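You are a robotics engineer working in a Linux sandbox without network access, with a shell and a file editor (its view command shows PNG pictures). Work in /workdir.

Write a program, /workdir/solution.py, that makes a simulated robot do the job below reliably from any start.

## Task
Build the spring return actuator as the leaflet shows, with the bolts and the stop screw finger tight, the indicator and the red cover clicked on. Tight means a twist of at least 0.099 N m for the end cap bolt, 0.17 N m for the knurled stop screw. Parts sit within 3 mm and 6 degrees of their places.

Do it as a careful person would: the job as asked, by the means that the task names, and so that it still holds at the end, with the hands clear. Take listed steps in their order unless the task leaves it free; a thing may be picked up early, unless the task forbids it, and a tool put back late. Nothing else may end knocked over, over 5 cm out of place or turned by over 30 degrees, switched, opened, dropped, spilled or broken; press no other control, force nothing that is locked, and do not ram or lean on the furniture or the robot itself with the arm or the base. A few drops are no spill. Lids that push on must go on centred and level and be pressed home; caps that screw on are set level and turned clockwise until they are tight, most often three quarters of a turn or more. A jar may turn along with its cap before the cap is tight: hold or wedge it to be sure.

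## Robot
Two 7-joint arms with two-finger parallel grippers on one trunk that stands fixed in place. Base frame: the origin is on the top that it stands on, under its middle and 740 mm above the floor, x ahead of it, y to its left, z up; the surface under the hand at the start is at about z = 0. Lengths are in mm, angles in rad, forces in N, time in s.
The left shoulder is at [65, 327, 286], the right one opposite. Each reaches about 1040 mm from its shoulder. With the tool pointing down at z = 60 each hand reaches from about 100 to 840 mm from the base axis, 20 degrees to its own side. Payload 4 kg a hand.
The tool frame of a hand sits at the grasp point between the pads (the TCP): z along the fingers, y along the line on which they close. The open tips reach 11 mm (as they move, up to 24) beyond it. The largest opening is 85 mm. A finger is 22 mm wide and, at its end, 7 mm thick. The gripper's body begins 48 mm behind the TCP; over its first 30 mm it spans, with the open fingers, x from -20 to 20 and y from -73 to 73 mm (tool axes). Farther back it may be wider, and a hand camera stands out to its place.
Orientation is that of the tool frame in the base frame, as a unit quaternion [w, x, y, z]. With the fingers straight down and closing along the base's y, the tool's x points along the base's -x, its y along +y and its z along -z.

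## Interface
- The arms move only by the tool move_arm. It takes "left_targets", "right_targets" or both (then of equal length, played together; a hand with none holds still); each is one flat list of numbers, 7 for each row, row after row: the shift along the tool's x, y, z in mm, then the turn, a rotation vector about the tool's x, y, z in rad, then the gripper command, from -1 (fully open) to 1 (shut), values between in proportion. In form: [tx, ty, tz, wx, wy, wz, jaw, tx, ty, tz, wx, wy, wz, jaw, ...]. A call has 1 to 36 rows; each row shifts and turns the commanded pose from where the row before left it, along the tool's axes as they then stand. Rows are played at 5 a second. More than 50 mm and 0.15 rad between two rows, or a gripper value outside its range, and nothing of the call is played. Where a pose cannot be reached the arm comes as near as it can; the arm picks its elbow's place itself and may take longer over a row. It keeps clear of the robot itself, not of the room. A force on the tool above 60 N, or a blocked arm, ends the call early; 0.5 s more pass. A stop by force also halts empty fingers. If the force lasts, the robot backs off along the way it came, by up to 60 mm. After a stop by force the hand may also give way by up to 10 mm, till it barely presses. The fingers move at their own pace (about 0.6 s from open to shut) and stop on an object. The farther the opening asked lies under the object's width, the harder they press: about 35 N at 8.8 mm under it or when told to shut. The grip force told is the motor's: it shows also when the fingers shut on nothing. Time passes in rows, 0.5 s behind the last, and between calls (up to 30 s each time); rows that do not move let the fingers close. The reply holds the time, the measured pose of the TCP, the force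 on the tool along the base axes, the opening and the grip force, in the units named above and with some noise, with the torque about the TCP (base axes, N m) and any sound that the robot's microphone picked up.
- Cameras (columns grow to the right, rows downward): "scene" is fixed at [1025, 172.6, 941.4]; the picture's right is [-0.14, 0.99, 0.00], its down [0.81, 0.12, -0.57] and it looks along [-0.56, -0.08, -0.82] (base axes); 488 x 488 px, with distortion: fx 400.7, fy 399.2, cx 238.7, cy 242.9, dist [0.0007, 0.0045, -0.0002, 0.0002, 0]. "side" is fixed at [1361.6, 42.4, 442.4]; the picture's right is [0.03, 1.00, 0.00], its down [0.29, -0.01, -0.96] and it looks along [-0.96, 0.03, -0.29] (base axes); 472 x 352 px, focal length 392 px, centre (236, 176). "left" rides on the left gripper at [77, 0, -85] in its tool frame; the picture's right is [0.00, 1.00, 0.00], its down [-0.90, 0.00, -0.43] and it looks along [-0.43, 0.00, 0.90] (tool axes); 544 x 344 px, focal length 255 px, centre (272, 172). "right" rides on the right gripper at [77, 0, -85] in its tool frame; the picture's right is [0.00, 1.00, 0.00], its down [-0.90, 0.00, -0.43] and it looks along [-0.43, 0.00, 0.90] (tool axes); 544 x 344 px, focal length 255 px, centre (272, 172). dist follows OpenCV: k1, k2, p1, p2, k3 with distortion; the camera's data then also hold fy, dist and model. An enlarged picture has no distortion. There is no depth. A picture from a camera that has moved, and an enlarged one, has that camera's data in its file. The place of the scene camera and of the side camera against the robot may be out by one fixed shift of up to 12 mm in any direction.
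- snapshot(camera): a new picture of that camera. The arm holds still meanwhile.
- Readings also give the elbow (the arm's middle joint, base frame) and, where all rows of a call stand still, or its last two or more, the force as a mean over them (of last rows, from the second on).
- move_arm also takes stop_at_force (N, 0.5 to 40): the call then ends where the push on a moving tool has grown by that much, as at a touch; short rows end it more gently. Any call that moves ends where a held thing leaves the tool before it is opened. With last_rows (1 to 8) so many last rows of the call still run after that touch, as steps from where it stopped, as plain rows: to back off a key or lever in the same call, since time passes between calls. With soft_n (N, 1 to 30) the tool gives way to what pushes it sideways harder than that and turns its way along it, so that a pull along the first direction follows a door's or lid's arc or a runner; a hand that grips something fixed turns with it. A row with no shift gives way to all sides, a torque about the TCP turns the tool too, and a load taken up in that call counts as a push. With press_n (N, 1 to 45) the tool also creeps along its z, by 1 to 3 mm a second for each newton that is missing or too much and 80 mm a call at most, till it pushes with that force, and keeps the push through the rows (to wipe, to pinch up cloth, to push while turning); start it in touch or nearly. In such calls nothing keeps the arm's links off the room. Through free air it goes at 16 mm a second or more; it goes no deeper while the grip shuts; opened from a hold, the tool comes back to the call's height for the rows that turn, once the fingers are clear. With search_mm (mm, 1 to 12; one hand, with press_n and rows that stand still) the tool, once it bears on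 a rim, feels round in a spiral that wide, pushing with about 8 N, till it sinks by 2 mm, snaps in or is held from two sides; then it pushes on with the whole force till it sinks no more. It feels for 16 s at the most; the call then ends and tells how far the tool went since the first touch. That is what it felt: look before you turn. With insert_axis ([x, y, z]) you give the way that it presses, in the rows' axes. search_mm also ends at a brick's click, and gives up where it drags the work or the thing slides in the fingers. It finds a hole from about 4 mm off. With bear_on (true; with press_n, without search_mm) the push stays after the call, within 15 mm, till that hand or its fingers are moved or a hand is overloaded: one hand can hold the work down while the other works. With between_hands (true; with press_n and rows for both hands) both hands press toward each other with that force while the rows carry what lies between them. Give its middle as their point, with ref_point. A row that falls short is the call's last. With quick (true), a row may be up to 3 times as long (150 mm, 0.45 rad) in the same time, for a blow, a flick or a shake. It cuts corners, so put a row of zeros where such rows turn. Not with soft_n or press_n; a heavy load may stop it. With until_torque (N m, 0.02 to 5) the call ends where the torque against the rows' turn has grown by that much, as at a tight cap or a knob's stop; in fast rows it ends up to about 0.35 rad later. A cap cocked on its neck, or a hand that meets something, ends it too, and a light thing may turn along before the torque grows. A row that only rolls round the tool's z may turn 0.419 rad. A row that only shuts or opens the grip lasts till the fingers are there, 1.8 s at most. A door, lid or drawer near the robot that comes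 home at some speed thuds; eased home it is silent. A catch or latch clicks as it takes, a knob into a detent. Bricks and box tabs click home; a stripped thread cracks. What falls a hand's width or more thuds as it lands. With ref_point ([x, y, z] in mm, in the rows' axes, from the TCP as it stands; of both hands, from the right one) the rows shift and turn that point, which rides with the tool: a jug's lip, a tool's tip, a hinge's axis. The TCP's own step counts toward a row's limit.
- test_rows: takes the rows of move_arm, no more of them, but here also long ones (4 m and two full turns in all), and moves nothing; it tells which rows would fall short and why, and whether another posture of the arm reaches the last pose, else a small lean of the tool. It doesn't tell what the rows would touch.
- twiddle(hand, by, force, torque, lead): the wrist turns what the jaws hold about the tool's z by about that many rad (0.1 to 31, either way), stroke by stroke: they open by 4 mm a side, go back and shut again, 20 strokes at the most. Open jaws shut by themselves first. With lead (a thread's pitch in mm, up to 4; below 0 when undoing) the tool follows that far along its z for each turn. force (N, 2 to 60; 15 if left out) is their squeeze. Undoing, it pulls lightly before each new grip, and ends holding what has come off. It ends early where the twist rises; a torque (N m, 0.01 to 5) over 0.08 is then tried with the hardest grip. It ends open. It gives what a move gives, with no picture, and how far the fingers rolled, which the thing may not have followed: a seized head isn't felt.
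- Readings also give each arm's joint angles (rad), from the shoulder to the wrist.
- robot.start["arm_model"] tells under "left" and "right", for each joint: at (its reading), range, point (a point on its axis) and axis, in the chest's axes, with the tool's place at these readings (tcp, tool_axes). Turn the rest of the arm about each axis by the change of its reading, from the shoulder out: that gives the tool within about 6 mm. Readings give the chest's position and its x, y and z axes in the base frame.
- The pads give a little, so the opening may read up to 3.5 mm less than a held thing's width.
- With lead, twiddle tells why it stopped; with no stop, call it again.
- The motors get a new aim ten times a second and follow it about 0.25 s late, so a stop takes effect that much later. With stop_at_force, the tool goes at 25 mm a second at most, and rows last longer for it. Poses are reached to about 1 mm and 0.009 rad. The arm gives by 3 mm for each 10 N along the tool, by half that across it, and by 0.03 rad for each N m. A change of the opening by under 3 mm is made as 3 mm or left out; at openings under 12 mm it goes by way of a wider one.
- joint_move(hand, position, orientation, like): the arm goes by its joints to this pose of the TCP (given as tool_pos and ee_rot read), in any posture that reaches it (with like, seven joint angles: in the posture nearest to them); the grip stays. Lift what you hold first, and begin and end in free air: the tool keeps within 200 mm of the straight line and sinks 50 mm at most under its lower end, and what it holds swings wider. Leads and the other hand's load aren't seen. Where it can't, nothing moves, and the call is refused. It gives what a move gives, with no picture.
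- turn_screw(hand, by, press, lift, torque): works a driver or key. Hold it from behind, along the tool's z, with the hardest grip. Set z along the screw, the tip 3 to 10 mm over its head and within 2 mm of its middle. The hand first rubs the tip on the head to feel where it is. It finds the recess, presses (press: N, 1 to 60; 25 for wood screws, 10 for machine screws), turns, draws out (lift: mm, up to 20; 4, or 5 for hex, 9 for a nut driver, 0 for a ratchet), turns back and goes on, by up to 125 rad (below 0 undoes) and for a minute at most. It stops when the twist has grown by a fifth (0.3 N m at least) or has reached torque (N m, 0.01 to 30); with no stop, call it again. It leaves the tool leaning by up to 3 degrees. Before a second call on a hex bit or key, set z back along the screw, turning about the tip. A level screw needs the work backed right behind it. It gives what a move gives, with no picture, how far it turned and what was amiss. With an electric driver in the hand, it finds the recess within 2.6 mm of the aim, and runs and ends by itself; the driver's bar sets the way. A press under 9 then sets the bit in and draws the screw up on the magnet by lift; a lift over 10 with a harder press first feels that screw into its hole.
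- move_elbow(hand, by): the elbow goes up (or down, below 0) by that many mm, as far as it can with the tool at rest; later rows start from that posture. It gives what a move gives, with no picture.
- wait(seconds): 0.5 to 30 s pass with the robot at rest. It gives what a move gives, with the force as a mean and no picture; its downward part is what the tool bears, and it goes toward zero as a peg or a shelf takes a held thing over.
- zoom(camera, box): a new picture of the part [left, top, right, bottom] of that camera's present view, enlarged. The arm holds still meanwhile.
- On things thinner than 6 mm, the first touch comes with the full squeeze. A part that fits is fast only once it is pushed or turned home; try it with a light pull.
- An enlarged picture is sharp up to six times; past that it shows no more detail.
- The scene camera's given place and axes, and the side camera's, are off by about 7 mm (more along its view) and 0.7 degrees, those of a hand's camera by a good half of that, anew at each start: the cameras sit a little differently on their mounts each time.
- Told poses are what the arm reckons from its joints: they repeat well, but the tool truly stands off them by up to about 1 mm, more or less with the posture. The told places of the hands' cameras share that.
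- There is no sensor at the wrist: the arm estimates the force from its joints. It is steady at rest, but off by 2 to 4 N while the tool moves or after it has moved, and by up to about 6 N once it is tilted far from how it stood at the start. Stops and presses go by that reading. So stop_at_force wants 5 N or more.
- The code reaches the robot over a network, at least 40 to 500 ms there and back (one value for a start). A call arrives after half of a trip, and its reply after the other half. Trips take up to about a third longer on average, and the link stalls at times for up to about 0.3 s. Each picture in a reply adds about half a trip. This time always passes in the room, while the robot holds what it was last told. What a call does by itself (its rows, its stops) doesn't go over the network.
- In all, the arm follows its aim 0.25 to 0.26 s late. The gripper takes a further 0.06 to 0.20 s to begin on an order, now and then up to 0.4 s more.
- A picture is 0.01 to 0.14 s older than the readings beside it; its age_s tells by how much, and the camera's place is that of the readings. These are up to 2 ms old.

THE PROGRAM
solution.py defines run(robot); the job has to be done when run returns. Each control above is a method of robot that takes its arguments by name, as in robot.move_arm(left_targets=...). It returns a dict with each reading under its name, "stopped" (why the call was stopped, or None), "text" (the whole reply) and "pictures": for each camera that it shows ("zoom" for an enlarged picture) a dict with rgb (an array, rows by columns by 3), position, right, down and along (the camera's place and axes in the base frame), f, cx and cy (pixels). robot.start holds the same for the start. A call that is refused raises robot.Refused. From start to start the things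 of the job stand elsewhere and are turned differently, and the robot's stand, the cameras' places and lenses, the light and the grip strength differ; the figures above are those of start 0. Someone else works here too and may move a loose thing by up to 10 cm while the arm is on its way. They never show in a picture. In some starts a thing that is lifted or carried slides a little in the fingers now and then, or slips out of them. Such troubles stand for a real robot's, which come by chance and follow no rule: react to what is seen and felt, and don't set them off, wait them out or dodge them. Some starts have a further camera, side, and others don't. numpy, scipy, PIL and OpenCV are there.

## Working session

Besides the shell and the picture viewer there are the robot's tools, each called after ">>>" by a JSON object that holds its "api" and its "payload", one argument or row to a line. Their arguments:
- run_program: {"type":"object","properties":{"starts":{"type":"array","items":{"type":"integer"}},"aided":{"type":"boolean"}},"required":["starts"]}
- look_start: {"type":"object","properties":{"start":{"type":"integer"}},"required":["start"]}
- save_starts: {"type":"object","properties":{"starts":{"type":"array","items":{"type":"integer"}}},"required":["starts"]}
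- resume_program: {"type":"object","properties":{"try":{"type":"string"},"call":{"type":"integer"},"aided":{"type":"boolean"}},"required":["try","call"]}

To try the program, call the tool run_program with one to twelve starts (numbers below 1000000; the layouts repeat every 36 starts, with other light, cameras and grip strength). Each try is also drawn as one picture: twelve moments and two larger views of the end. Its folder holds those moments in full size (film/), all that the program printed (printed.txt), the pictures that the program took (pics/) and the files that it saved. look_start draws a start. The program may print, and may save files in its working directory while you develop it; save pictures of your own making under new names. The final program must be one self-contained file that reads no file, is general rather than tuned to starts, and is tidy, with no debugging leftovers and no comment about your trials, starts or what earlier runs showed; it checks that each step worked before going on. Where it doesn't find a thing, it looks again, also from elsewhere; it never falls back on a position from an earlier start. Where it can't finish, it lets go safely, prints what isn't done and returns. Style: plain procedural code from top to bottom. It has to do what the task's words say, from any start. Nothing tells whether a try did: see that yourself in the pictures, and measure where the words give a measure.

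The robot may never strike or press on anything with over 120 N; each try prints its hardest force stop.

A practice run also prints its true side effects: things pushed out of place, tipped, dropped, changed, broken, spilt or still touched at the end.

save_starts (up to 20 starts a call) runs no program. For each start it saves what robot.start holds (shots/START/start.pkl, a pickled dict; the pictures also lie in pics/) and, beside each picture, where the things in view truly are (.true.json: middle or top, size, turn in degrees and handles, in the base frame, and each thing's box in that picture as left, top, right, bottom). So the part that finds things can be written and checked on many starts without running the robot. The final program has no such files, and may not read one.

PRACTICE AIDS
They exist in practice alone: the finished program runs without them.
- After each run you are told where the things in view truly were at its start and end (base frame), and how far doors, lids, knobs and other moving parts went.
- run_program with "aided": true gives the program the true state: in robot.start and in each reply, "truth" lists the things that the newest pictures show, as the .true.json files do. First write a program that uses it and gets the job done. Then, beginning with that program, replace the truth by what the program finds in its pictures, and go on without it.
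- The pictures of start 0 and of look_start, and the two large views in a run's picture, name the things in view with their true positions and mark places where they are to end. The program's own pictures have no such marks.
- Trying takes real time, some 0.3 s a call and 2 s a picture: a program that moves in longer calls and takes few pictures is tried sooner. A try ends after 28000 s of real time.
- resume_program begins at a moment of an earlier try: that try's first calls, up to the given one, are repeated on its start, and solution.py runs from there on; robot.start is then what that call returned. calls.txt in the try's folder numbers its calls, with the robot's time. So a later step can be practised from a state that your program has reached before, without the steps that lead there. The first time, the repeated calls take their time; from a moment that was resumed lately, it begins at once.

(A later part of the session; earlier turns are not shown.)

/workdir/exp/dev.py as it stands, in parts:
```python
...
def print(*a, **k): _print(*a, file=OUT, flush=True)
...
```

View /workdir/v/a.png

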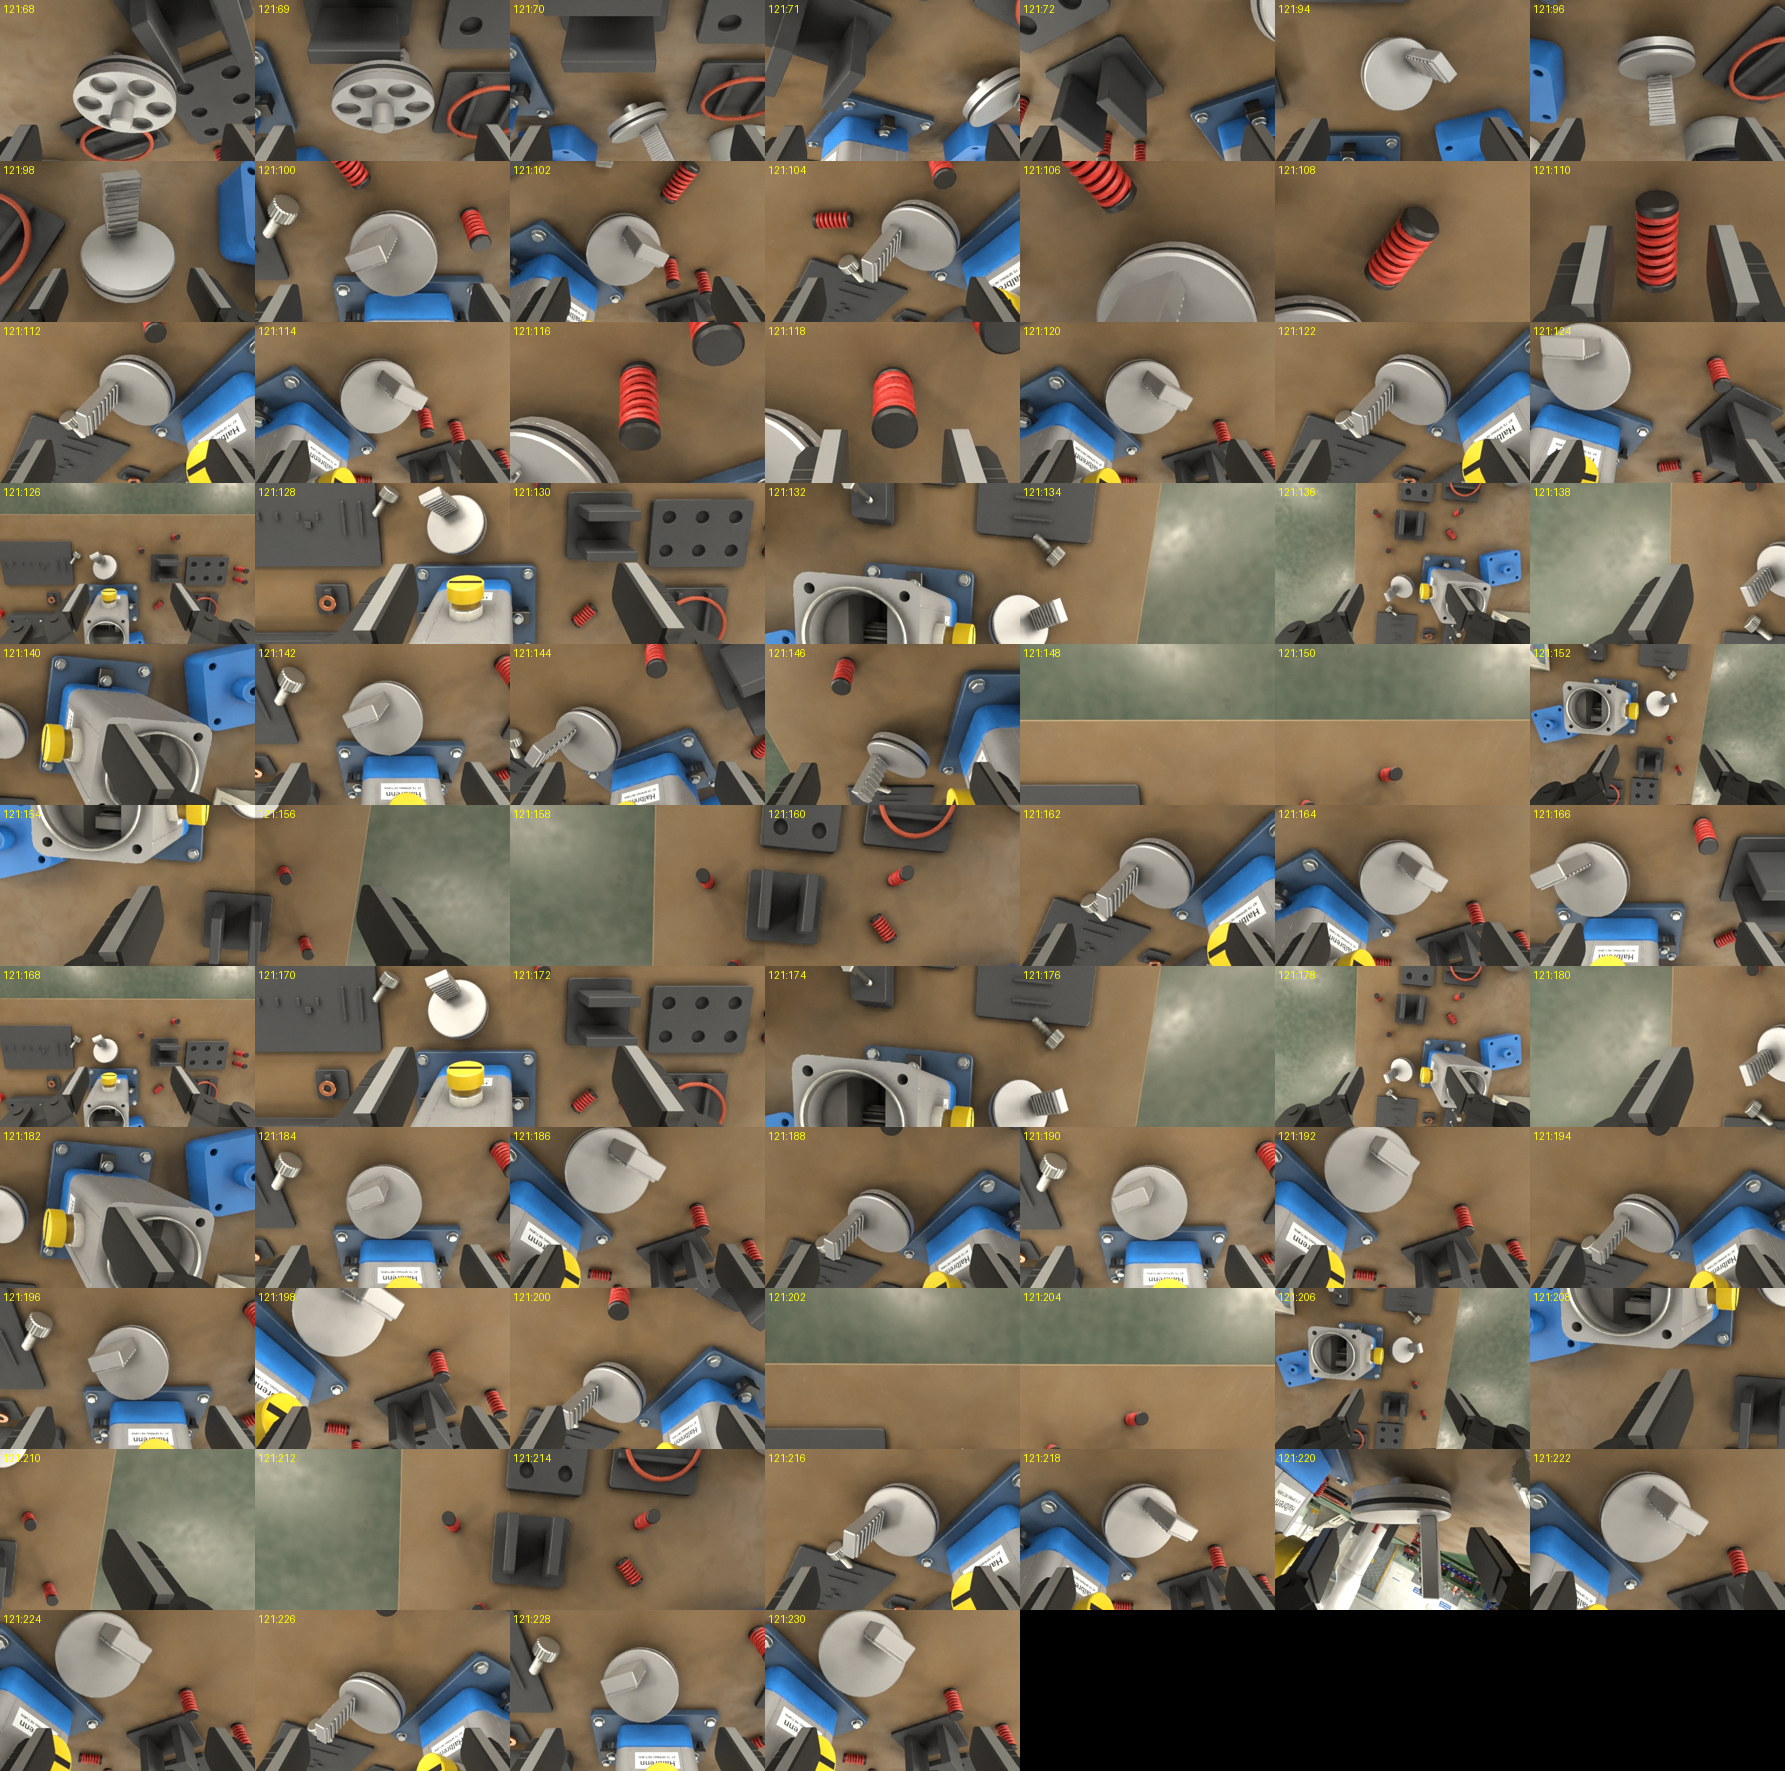

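```bash
cd /workdir && cmp solution.py runs/035_start135/solution.py && echo same && grep -n -i -E "open\(|pickle|truth|note\(|debug|todo|trial|start [0-9]|run [0-9]" solution.py; sed -n 1,25p solution.py; grep -c "print(" solution.py
```

```text
same
"""Builds the spring return actuator in the leaflet's order.

The hand's camera finds each part by its colour and fixes its pose by its edges; every part is seen to be in its place
before the next is fetched. Lengths are in mm; a pose is (place, axes as a matrix's columns) in the base frame.
"""
import collections
import functools
import itertools

import cv2
import numpy as np
from scipy import ndimage
from scipy.optimize import least_squares
from scipy.spatial.transform import Rotation

# ---------------------------------------------------------------- geometry

EX, EY, EZ = np.eye(3)
S = {}  # what the program knows: newest readings, calibration, places of things


class Trouble(Exception):
    """A step that could not be done."""


5
```

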